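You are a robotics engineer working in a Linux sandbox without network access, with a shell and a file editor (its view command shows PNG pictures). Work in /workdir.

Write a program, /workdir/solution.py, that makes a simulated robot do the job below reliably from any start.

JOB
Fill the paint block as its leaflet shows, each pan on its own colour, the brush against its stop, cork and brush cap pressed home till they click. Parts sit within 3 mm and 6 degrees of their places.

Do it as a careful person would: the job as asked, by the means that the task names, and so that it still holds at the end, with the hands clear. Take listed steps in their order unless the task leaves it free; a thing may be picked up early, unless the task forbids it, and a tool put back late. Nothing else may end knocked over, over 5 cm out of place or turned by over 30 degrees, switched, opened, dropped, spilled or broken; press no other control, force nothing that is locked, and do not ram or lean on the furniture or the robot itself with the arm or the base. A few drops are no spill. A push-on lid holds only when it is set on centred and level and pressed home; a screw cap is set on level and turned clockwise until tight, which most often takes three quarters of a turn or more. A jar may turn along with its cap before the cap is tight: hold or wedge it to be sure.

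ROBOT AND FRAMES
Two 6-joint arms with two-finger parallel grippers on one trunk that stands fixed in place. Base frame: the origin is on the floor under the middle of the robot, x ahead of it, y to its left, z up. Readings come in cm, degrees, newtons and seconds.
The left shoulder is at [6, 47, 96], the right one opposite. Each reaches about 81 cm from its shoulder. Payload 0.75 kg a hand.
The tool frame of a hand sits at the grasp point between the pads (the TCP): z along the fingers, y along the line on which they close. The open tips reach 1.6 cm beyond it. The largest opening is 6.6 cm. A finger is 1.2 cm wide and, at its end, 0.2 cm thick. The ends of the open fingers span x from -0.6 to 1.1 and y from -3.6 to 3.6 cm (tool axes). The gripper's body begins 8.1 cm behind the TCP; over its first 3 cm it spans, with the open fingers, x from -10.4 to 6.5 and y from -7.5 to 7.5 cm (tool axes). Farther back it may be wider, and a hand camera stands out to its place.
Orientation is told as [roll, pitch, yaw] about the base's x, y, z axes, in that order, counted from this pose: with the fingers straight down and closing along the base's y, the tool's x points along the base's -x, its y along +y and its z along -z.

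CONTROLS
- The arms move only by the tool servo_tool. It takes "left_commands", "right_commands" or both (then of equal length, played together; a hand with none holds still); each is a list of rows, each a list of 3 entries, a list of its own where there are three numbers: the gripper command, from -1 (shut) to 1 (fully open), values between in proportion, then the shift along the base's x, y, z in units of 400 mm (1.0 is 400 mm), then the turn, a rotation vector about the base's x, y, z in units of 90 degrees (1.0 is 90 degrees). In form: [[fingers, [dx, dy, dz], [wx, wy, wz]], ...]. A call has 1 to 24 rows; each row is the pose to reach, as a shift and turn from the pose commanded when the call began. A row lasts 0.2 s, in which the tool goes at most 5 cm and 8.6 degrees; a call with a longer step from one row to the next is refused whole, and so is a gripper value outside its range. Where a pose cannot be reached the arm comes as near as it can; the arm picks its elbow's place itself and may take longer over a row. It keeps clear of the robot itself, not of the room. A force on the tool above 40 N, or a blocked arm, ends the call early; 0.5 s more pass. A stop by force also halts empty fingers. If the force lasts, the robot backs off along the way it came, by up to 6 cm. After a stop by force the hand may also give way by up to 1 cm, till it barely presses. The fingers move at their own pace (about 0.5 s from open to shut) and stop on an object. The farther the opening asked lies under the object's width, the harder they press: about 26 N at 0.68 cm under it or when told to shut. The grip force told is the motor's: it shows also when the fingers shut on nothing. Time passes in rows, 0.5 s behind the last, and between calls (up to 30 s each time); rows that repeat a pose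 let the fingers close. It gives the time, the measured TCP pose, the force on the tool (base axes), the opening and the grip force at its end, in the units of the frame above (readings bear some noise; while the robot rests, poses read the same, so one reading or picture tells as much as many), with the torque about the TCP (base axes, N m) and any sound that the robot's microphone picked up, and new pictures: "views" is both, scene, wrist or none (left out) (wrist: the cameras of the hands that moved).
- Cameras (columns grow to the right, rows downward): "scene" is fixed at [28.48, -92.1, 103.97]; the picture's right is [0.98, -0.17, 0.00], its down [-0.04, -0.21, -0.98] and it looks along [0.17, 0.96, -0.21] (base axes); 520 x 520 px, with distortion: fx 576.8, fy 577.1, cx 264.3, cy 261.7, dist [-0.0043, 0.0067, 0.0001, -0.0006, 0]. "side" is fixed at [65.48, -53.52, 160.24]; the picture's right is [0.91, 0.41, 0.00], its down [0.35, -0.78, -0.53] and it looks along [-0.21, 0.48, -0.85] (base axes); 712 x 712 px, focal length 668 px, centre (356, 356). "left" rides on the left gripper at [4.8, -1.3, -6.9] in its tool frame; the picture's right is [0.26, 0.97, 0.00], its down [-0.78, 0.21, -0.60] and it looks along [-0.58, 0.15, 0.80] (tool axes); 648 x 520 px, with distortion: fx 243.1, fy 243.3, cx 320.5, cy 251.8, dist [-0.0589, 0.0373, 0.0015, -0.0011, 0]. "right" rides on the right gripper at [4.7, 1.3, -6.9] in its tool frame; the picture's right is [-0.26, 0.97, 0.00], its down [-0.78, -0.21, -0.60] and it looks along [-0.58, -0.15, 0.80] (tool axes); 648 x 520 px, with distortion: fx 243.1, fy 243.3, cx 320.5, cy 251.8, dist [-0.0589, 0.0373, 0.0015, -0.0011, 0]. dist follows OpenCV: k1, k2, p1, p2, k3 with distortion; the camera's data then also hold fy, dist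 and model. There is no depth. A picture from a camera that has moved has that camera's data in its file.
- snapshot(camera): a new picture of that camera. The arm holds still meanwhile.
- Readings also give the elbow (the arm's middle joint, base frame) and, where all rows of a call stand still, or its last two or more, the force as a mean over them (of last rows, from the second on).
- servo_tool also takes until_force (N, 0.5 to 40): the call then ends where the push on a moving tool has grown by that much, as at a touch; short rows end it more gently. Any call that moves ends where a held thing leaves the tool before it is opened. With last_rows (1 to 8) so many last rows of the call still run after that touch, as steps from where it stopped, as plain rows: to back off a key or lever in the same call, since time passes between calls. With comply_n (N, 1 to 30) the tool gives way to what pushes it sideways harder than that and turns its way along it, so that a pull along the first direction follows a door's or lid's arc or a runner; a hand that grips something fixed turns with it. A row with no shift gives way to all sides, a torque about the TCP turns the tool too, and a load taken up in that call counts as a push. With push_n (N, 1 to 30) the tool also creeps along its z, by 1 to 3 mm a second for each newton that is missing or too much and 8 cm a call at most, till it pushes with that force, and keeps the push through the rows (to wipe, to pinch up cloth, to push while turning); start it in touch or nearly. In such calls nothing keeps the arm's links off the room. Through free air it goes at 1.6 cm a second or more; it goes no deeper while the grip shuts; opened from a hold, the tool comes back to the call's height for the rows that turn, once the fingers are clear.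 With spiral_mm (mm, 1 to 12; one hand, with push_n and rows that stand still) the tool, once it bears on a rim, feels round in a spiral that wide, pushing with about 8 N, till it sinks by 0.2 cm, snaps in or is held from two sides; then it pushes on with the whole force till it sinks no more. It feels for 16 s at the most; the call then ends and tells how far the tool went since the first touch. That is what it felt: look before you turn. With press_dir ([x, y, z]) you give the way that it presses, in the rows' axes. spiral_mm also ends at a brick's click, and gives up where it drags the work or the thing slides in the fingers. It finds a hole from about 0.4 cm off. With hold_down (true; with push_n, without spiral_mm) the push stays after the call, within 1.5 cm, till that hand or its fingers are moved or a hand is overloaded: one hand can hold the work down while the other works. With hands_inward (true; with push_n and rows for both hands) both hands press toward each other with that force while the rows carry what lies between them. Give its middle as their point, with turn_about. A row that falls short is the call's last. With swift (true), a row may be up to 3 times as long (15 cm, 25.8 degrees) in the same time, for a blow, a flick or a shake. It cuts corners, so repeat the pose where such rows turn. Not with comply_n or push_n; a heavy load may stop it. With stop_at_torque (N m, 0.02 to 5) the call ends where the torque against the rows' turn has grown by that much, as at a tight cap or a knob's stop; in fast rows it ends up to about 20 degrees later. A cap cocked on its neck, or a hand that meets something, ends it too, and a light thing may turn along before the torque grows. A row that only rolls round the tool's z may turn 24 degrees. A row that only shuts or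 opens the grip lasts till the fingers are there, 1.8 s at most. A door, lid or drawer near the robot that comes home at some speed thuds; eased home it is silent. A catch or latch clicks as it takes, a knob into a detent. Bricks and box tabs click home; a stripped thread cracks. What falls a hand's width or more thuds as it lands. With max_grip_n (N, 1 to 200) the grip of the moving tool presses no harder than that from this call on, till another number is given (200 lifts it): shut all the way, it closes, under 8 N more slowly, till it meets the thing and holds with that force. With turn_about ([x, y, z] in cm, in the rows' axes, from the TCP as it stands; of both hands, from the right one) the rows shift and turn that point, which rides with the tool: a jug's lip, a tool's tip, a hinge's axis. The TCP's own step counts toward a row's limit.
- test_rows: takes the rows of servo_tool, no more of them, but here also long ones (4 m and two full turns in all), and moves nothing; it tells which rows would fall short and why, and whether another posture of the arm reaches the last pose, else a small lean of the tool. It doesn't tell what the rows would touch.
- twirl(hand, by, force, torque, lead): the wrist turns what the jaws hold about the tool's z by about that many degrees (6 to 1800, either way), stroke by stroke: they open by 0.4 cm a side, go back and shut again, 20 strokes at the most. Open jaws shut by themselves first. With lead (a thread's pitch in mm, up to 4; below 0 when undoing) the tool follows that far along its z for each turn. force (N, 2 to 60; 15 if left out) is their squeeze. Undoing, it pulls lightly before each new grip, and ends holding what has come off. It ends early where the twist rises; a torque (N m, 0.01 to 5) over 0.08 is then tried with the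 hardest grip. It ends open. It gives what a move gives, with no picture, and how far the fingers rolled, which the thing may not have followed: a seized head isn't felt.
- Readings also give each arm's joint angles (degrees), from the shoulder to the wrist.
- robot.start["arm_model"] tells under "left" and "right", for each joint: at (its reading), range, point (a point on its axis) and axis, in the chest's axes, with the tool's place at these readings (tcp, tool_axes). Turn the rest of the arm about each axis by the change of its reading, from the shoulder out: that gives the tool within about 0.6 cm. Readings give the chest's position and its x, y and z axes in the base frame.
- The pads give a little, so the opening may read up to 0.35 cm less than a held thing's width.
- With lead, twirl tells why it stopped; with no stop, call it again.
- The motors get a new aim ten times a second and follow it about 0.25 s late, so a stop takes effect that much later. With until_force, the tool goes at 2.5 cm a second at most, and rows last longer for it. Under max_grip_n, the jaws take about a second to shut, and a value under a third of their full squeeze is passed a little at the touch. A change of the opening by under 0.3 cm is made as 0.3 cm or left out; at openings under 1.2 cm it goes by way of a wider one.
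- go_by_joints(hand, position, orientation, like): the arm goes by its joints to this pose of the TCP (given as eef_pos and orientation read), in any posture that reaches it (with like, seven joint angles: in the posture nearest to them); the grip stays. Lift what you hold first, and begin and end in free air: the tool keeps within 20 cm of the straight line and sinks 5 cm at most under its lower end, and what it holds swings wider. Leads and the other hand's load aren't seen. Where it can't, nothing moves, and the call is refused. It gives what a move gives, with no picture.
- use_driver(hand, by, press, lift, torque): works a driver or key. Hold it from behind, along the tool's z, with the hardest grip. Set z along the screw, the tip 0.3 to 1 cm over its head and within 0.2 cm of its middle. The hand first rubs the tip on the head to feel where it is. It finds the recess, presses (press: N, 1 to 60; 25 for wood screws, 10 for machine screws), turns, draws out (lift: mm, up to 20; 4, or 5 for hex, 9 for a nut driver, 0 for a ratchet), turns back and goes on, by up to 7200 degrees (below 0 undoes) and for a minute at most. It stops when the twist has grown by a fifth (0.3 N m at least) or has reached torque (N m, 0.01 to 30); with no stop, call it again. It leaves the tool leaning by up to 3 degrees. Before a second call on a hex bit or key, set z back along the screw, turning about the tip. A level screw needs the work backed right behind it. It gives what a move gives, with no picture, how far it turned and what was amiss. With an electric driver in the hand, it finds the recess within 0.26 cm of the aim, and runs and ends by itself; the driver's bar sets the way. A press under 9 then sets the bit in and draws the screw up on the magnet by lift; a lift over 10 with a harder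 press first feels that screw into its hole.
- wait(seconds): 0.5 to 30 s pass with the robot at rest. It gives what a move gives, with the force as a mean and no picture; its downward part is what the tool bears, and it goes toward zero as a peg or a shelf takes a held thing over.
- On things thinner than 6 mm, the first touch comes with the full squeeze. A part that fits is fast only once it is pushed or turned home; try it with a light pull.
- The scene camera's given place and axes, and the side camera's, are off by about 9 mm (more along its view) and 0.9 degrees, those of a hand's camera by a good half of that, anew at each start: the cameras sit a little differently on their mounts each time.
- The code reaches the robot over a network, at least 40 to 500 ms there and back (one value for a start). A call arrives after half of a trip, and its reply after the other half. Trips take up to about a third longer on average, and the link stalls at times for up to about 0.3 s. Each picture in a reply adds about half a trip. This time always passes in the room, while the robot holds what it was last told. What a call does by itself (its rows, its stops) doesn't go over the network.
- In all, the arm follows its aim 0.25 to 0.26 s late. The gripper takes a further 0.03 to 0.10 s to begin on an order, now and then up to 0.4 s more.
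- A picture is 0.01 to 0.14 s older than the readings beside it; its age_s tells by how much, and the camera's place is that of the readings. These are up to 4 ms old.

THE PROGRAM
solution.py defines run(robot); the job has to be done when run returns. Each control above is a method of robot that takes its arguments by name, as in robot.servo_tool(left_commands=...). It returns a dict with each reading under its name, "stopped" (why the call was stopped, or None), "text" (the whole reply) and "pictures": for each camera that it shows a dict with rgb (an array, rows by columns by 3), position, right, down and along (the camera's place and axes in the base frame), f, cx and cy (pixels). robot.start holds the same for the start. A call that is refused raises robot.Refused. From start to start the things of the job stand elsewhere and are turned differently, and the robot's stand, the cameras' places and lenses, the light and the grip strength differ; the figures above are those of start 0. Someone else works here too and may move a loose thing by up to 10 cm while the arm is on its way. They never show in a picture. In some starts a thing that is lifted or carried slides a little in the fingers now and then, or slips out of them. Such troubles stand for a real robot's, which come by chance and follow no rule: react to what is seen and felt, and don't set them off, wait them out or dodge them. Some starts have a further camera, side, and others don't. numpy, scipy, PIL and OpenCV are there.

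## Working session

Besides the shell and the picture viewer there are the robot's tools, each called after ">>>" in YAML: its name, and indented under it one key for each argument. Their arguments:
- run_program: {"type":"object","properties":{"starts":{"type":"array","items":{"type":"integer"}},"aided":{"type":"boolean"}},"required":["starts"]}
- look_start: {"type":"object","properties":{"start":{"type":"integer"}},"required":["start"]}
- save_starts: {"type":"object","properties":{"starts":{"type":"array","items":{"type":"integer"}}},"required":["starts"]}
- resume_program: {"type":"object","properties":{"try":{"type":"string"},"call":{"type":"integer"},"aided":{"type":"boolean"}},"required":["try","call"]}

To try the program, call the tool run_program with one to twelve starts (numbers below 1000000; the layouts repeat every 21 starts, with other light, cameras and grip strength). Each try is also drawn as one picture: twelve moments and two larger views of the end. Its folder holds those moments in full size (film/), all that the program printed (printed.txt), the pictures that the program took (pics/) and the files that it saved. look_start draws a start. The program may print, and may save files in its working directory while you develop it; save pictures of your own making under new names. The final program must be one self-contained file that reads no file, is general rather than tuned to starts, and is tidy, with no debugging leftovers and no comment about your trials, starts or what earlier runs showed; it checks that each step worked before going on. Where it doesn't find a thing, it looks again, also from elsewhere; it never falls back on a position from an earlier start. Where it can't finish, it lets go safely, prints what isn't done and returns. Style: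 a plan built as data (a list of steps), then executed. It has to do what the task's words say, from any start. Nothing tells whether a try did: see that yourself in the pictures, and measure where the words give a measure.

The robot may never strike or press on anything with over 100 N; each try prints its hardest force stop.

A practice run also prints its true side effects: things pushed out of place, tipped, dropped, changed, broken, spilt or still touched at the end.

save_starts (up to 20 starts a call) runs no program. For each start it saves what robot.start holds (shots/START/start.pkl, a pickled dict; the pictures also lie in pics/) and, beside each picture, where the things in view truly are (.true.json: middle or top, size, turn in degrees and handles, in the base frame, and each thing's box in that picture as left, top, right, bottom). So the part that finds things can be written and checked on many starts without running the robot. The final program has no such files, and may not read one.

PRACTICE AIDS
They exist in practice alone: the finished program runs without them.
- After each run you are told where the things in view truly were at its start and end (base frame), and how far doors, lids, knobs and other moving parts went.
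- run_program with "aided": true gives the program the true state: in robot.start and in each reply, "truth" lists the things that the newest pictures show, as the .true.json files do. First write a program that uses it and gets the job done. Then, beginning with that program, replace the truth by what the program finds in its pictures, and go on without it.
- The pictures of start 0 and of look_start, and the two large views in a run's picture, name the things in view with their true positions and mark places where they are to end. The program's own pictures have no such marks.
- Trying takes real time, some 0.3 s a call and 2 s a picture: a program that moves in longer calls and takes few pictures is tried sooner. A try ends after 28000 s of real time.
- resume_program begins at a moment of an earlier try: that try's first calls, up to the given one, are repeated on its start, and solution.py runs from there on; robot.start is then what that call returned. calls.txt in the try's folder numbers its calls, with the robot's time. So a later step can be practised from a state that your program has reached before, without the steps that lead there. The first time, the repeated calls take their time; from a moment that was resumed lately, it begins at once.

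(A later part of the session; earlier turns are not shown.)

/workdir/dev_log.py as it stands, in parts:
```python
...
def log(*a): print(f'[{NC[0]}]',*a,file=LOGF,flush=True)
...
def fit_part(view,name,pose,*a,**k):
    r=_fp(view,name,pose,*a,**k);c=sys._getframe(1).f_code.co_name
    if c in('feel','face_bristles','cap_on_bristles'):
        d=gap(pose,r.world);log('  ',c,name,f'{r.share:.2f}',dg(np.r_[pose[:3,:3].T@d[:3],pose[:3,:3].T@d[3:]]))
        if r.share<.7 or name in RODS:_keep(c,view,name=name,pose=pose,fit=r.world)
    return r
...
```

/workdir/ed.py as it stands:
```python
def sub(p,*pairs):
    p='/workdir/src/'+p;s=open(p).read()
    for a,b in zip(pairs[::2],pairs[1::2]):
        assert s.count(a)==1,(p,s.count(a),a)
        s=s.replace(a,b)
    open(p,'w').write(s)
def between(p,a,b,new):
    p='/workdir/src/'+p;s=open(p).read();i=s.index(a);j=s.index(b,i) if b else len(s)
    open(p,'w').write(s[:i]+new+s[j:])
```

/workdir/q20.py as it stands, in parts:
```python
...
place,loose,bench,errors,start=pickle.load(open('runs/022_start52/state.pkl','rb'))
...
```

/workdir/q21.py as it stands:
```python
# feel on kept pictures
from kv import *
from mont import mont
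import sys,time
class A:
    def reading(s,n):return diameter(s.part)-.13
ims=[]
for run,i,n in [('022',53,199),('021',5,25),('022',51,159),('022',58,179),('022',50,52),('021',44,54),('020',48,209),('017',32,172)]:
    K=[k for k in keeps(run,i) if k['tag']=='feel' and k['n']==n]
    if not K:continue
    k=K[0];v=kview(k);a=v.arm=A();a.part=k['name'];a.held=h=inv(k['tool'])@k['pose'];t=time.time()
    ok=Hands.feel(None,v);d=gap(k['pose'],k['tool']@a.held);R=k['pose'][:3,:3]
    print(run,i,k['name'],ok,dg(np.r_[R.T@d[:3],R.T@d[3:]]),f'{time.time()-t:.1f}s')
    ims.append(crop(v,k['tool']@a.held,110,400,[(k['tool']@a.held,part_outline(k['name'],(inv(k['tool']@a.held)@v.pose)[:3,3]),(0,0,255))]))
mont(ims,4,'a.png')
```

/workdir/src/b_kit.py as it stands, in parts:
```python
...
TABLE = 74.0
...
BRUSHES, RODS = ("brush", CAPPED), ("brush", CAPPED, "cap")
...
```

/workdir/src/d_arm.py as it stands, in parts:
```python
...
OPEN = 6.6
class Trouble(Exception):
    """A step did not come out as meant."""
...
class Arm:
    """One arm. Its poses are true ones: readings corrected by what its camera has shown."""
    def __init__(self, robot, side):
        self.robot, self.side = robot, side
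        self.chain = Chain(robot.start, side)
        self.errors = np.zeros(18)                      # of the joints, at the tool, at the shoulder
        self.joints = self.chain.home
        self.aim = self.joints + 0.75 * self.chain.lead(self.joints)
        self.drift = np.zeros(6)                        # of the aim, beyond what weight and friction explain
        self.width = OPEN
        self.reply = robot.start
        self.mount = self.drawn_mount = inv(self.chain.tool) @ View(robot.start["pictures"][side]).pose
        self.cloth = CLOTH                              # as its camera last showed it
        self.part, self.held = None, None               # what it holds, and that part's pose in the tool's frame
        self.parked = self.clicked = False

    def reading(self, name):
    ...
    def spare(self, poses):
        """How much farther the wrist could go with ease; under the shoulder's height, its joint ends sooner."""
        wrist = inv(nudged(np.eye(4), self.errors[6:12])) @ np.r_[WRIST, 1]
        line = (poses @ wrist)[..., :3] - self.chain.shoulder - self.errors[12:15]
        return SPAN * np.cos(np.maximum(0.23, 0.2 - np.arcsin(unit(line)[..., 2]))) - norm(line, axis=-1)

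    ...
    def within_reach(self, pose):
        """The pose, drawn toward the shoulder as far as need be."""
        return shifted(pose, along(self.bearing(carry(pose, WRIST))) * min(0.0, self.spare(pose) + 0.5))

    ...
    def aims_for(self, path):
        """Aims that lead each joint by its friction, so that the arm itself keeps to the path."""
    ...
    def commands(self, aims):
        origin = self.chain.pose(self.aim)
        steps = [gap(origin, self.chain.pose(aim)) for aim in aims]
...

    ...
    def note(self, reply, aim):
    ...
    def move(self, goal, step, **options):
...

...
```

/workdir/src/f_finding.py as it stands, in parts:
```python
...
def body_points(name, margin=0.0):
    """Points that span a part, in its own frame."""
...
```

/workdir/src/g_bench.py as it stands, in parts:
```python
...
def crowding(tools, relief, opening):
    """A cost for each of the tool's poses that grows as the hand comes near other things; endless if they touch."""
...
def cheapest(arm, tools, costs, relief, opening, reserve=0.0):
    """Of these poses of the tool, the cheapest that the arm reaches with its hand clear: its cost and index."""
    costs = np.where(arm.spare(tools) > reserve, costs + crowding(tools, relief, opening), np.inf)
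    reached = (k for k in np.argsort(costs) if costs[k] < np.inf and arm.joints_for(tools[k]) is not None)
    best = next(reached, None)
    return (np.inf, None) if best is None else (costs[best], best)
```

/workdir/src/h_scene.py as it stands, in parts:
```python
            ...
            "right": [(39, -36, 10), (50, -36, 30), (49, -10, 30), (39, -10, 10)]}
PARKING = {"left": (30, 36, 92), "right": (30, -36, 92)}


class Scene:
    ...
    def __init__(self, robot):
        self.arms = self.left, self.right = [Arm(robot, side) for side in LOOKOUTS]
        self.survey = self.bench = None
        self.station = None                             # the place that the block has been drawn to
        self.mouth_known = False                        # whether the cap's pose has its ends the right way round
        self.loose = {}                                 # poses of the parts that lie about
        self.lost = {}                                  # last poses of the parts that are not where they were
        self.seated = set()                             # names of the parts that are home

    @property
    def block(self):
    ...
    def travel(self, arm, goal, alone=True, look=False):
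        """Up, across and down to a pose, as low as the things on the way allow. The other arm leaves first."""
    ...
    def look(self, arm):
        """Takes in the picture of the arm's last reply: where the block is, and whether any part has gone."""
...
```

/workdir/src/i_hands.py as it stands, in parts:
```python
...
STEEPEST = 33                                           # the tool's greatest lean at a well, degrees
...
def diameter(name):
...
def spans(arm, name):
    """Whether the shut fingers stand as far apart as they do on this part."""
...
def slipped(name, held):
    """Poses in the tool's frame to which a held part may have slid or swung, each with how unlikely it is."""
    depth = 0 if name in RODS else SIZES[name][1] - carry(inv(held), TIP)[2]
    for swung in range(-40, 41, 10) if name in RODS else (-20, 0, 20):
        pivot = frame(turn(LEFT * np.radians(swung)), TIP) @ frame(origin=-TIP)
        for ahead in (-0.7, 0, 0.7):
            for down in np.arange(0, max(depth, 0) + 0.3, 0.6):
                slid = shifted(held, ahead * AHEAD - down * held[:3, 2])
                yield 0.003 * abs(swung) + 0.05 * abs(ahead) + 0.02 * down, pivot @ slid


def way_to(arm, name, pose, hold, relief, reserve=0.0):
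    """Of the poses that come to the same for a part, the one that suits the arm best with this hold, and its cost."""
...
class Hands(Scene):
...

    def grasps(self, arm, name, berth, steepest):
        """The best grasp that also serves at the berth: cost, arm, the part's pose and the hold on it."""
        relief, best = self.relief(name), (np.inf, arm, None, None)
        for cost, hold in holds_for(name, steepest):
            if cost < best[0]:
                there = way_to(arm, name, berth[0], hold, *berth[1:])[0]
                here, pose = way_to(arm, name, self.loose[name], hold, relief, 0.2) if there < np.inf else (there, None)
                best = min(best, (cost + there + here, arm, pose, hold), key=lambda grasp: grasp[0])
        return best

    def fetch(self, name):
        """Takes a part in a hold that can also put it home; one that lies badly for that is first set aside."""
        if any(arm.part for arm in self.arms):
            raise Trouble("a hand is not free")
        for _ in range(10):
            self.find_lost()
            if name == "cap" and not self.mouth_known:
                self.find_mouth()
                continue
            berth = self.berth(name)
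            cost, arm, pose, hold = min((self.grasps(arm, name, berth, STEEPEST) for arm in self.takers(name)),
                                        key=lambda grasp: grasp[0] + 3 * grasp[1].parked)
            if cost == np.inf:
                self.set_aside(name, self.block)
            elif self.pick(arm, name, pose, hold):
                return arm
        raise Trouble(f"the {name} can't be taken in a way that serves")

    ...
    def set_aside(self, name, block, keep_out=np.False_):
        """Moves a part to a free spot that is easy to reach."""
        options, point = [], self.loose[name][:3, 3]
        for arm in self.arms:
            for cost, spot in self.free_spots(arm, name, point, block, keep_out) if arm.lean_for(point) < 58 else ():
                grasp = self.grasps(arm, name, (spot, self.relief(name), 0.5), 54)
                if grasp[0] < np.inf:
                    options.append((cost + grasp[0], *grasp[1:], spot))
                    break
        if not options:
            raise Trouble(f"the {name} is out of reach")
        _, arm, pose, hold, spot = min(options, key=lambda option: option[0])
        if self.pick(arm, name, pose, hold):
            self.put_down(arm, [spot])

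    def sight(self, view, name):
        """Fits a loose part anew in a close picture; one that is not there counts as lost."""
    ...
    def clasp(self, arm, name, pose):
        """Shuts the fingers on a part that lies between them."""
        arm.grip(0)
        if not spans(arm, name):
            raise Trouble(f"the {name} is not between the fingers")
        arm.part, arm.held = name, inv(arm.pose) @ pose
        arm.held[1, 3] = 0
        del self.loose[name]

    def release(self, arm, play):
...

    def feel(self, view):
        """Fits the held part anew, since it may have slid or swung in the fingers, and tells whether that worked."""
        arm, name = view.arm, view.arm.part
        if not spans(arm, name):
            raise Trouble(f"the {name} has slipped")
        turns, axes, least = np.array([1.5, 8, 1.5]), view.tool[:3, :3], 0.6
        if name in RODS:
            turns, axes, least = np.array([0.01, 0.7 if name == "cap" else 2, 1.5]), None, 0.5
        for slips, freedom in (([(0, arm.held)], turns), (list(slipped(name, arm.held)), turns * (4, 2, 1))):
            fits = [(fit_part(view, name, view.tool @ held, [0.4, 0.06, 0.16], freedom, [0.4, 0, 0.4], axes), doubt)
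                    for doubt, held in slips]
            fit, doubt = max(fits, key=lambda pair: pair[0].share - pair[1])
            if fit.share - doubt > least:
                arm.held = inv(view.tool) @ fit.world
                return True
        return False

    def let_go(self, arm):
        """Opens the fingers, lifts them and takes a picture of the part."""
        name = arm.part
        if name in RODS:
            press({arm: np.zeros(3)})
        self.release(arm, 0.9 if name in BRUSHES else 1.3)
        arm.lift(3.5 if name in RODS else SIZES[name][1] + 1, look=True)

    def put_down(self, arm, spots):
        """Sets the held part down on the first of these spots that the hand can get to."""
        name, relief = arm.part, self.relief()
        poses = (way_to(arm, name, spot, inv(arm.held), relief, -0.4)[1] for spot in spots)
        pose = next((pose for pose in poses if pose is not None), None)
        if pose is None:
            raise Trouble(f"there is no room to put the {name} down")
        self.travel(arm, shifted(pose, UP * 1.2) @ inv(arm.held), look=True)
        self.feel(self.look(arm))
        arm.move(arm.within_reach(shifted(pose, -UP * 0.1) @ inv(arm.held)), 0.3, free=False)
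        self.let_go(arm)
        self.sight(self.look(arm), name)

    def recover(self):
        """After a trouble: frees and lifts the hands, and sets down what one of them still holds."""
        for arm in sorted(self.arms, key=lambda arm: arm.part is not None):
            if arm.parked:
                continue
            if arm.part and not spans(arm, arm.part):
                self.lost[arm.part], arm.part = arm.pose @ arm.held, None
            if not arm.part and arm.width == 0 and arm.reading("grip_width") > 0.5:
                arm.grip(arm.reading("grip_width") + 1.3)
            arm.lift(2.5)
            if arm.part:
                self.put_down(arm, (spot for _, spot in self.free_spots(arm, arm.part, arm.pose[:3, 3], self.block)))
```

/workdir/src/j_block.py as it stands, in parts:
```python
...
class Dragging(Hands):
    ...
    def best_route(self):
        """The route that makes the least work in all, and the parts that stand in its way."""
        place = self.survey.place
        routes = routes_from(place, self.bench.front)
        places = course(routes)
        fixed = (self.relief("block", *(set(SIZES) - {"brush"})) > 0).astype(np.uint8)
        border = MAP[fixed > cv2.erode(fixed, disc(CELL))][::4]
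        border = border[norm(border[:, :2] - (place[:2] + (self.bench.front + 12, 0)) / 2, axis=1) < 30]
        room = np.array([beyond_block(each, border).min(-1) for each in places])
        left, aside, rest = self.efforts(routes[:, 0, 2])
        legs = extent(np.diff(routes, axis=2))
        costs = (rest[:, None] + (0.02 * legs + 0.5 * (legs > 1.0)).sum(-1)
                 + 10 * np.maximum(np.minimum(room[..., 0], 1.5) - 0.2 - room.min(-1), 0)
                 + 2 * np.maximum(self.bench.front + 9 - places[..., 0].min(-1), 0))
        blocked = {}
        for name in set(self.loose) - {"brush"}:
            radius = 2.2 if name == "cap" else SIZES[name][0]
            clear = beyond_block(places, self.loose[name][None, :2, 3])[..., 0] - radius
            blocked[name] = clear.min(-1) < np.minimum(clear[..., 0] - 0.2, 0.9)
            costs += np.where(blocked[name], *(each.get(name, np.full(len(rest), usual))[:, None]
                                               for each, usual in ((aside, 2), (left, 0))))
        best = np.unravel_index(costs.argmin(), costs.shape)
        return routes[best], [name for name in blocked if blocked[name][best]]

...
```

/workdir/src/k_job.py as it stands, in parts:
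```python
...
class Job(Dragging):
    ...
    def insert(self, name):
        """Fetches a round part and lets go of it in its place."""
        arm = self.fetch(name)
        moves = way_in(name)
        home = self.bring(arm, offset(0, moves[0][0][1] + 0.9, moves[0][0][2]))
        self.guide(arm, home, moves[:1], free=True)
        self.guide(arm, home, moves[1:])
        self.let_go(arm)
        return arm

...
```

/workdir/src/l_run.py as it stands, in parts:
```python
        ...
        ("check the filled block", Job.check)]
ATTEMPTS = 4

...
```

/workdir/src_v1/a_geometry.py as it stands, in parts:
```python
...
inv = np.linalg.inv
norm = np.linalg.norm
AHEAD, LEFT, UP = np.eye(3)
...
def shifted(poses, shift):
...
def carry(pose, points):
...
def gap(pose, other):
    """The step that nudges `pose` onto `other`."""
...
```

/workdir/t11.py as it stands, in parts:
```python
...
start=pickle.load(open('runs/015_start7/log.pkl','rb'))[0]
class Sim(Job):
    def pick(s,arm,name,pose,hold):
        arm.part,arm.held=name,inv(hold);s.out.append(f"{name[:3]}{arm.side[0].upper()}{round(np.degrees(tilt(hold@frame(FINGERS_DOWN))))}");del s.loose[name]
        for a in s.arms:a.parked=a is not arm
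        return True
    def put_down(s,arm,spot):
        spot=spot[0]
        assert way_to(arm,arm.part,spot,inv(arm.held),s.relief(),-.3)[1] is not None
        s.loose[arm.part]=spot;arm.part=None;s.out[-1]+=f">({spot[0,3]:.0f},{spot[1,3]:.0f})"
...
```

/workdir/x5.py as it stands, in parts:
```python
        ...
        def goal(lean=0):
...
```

```bash
cd /workdir && python - <<'EOF'
from ed import *
between('i_hands.py','    def feel(self, view):','    def let_go(self, arm):','''    def feel(self, view):
        """Fits the held part anew, since it may slide or swing in the fingers. Tells whether it still sits well."""
        arm, name = view.arm, view.arm.part
        if not spans(arm, name):
            raise Trouble(f"the {name} has slipped")
        turns, axes = np.array([1.5, 8, 1.5]), view.tool[:3, :3]
        if name in RODS:
            turns, axes = np.array([0.01, 0.7 if name == "cap" else 2, 1.5]), None
        for slips, freedom in (([(0, arm.held)], turns), (slipped(name, arm.held), turns * (4, 2, 1))):
            fits = [(fit_part(view, name, view.tool @ held, [0.4, 0.06, 0.16], freedom, [0.4, 0, 0.4], axes), doubt)
                    for doubt, held in slips]
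            fit, doubt = max(fits, key=lambda pair: pair[0].share - pair[1])
            if fit.share - doubt > (0.72 if name == "cap" else 0.5 if name in RODS else 0.58):
                arm.held = inv(view.tool) @ fit.world
                slip = gap(inv(arm.hold), arm.held)
                return norm(slip[:3]) < 0.9 and norm(slip[3:]) < np.radians(9)
        return False

''')
between('i_hands.py','    def put_down(self, arm, spots):','    def recover(self):','''    def put_down(self, arm, spots):
        """Sets the held part down on the first of these spots that the hand can get to. A rod may hang aslant."""
        def hold():
            return arm.hold if name in RODS else inv(arm.held)

        name, relief = arm.part, self.relief()
        poses = (way_to(arm, name, spot, hold(), relief, -0.4)[1] for spot in spots)
        pose = next((pose for pose in poses if pose is not None), None)
        if pose is None:
            raise Trouble(f"there is no room to put the {name} down")
        self.travel(arm, shifted(pose @ hold(), UP * (1.2 + DROOP.get(name, 0))), look=True)
        self.feel(self.look(arm))
        lowest = carry(pose @ hold() @ arm.held, body_points(name))[:, 2].min()
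        arm.move(arm.within_reach(shifted(pose @ hold(), UP * (TABLE - 0.1 - lowest))), 0.3, free=False)
        self.let_go(arm)
        self.sight(self.look(arm), name)

''')
sub('i_hands.py','range(-40, 41, 10) if name','range(-60, 61, 10) if name','0.003 * abs(swung)','0.002 * abs(swung)',
'''        arm.held[1, 3] = 0
''','''        arm.held[1, 3] = 0
        arm.hold = inv(arm.held)
''',
'''    def grasps(self, arm, name, berth, steepest):
        """The best grasp that also serves at the berth: cost, arm, the part's pose and the hold on it."""
''','''    def grasps(self, arm, name, berth, steepest, reserve):
        """The best grasp that also serves at the berth: cost, arm, the part's pose and the hold on it."""
''',
'''                here, pose = way_to(arm, name, self.loose[name], hold, relief, 0.2) if there < np.inf else (there, None)
                best = min(best, (cost + there + here, arm, pose, hold), key=lambda grasp: grasp[0])
''','''                if there < np.inf:
                    here, pose = way_to(arm, name, self.loose[name], hold, relief, reserve)
                    best = min(best, (cost + there + here, arm, pose, hold), key=lambda grasp: grasp[0])
''',
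'self.grasps(arm, name, berth, STEEPEST) for','self.grasps(arm, name, berth, STEEPEST, 0.2) for',
'(spot, self.relief(name), 0.5), 54)','(spot, self.relief(name), 0.5), 54, -0.8)')
sub('g_bench.py','''    costs = np.where(arm.spare(tools) > reserve, costs + crowding(tools, relief, opening), np.inf)
''','''    spare = arm.spare(tools)
    costs = np.where(spare > reserve, costs + 30 * np.maximum(0.2 - spare, 0) + crowding(tools, relief, opening), np.inf)
''')
sub('d_arm.py','''        self.part, self.held = None, None               # what it holds, and that part's pose in the tool's frame
''','''        self.part, self.held = None, None               # what it holds, and that part's pose in the tool's frame
        self.hold = None                                # the tool's pose in that part's frame when it was taken
''')
sub('h_scene.py','''PARKING = {"left": (30, 36, 92), "right": (30, -36, 92)}
''','''PARKING = {"left": (30, 36, 92), "right": (30, -36, 92)}
DROOP = {"pot": 2.2, "cap": 1.5}                        # room under the parts that can hang far out of the fingers
''',
'''        if arm.part:
            points = np.vstack([points, carry(arm.held, body_points(arm.part))])
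''','''        if arm.part:
            body, down = carry(arm.held, body_points(arm.part)), -goal[2, :3] * DROOP.get(arm.part, 0)
            points = np.vstack([points, body, body + down])
''')
sub('k_job.py','moves[0][0][1] + 0.9,','moves[0][0][1] + 0.9 + DROOP.get(name, 0) / 2,')
sub('l_run.py','ATTEMPTS = 4','ATTEMPTS = 6')
EOF
sed -i 's/a.held=h=inv(k\[.tool.\])@k\[.pose.\];/a.held=h=inv(k["tool"])@k["pose"];a.hold=inv(h);/' q21.py; python q21.py; python q20.py | sed -n 11,12p | cut -c1-300
```

```text
022 53 cap False [  0.07   0.01  -1.39  -0.85 -40.8    2.27] 1.6s
021 5 pot False [-0.28  0.02 -2.26  0.16  1.75  0.02] 0.9s
022 51 dish False [ 0.16  0.22  0.01 10.17 -7.14  1.59] 0.3s
022 58 pot False [-0. -0.  0. -0. -0.  0.] 0.8s
022 50 pink True [-0.09  0.    0.09  0.23  0.69 -0.  ] 0.0s
021 44 brush True [ 0.03  0.07 -0.01 -0.    0.59 -0.17] 0.0s
020 48 brush True [-0.05  0.02 -0.05 -0.    1.1  -0.26] 0.0s
017 32 pot True [-0.17  0.09 -0.6   0.9  -1.56  0.01] 0.0s
  here 9 inf;  here 12 inf;  here 15 inf;  here 18 inf;  here 21 inf;  here 24 inf;  here 27 inf;  here 30 inf;  here 33 inf;  here 36 inf;  here 39 inf;  here 42 inf;  here 45 inf;  here 48 inf;  here 51 inf;  here 54 inf;
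33.62081244855692 [ 59.5  -35.75] [(33, np.float64(4.5)), (36, np.float64(8.5)), (39, np.float64(8.5)), (42, np.float64(8.5)), (45, np.float64(8.5)), (48, np.float64(10.5)), (51, np.float64(10.5)), (54, np.float64(10.5))]
```

```bash
cd /workdir && python - <<'EOF'
from ed import *
sub('h_scene.py','''        self.seated = set()                             # names of the parts that are home
''','''        self.seated = set()                             # names of the parts that are home
        self.stuck = set()                              # names of the parts that could not be set aside
''')
sub('i_hands.py','''        if not options:
''','''        if not options:
            self.stuck.add(name)
''')
sub('j_block.py','''                                               for each, usual in ((aside, 2), (left, 0))))
''','''                                               for each, usual in ((aside, 2), (left, 0))))
            costs += 100 * blocked[name] * (name in self.stuck)
''')
EOF
cat > x_drop.py <<'EOF'
# stress test: the fingers let go in mid-carry now and then
_rng=[];_dropped={}
_fo2=Arm.follow
def _dropper(arm,path,*a,**k):
    if not _rng:_rng.append(np.random.default_rng(int(abs(arm.robot.start['left_eef_pos'][0]*1000+arm.robot.start['right_eef_pos'][1]*77))+DROP_SEED))
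    r=_rng[0]
    if arm.part and sys._getframe(1).f_code.co_name=='travel' and len(path)>8 and _dropped.get(arm.part,0)<1 and r.random()<DROP_P.get(arm.part,DROP_P['pan']):
        _dropped[arm.part]=1
        aims=arm.aims_for(path);n=int(r.integers(4,min(len(aims)-1,21)));batch=aims[:n+2];c=arm.commands(batch)
        for row in next(iter(c.values()))[n-1:]:row[0]=float(min((diameter(arm.part)+.5)/OPEN*2-1,1))
        arm.parked=False;arm.note(arm.robot.servo_tool(**c,views='none'),batch[-1])
        log('DROPPED',arm.part,'row',n,'of',len(aims),(arm.pose@arm.held)[:3,3]);print('(let go of',arm.part,')')
        _fo2(arm,[arm.joints],rest=3,free=False)
        raise Trouble('the held thing left the tool')
    return _fo2(arm,path,*a,**k)
Arm.follow=_dropper
DROP_SEED=0;DROP_P=dict(pan=.13,dish=.3,pot=.5,cork=.5,brush=.35,cap=.35)
EOF
sed -i 's/def pick(s,arm,name,pose,hold):/def pick(s,arm,name,pose,hold):\n        arm.hold=hold/' t11.py; sed -i 's/^        spot=spot\[0\]/        spot=list(spot)[0]/' t11.py; python t11.py 10 5 13; python build.py dev_log.py x_drop.py
```

```text
10 [ 56. -17. -90.] DRAGR0(54,-14,-90) DRAGR0(54,-16,-90) | redR15 oraL27>(44,4) oraR21 yelR27 bluR30 purL9>(44,4) purR15 pinR45>(42,-1) pinR18 blaL9>(45,3) blaR15 broR27 greR9 disR9 potR9 corR9 bruR20 TROUBLE the cap is out of reach 3s
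5 [ 60.  -2. -89.] potR9>(42,-18) broL9>(43,12) redR9>(48,-17) DRAGL30(45,-2,-89) | redR18 oraL33 yelL15 bluL24 purL15 pinL18 blaL15 broL9 greL9 disR9 potR9 corR27 bruR15 capR0 2s
13 [ 57.  -9. -85.] potR9>(40,-20) bluL9>(40,13) broL9>(47,15) DRAGR20(45,-2,-85) | redL30 oraL21 yelL12 bluL24 purL15 pinL27 blaL18 broL9 greL9 disR9 potR9 corR45>(64,-35) corR9 bruR15 capR0 2s
```

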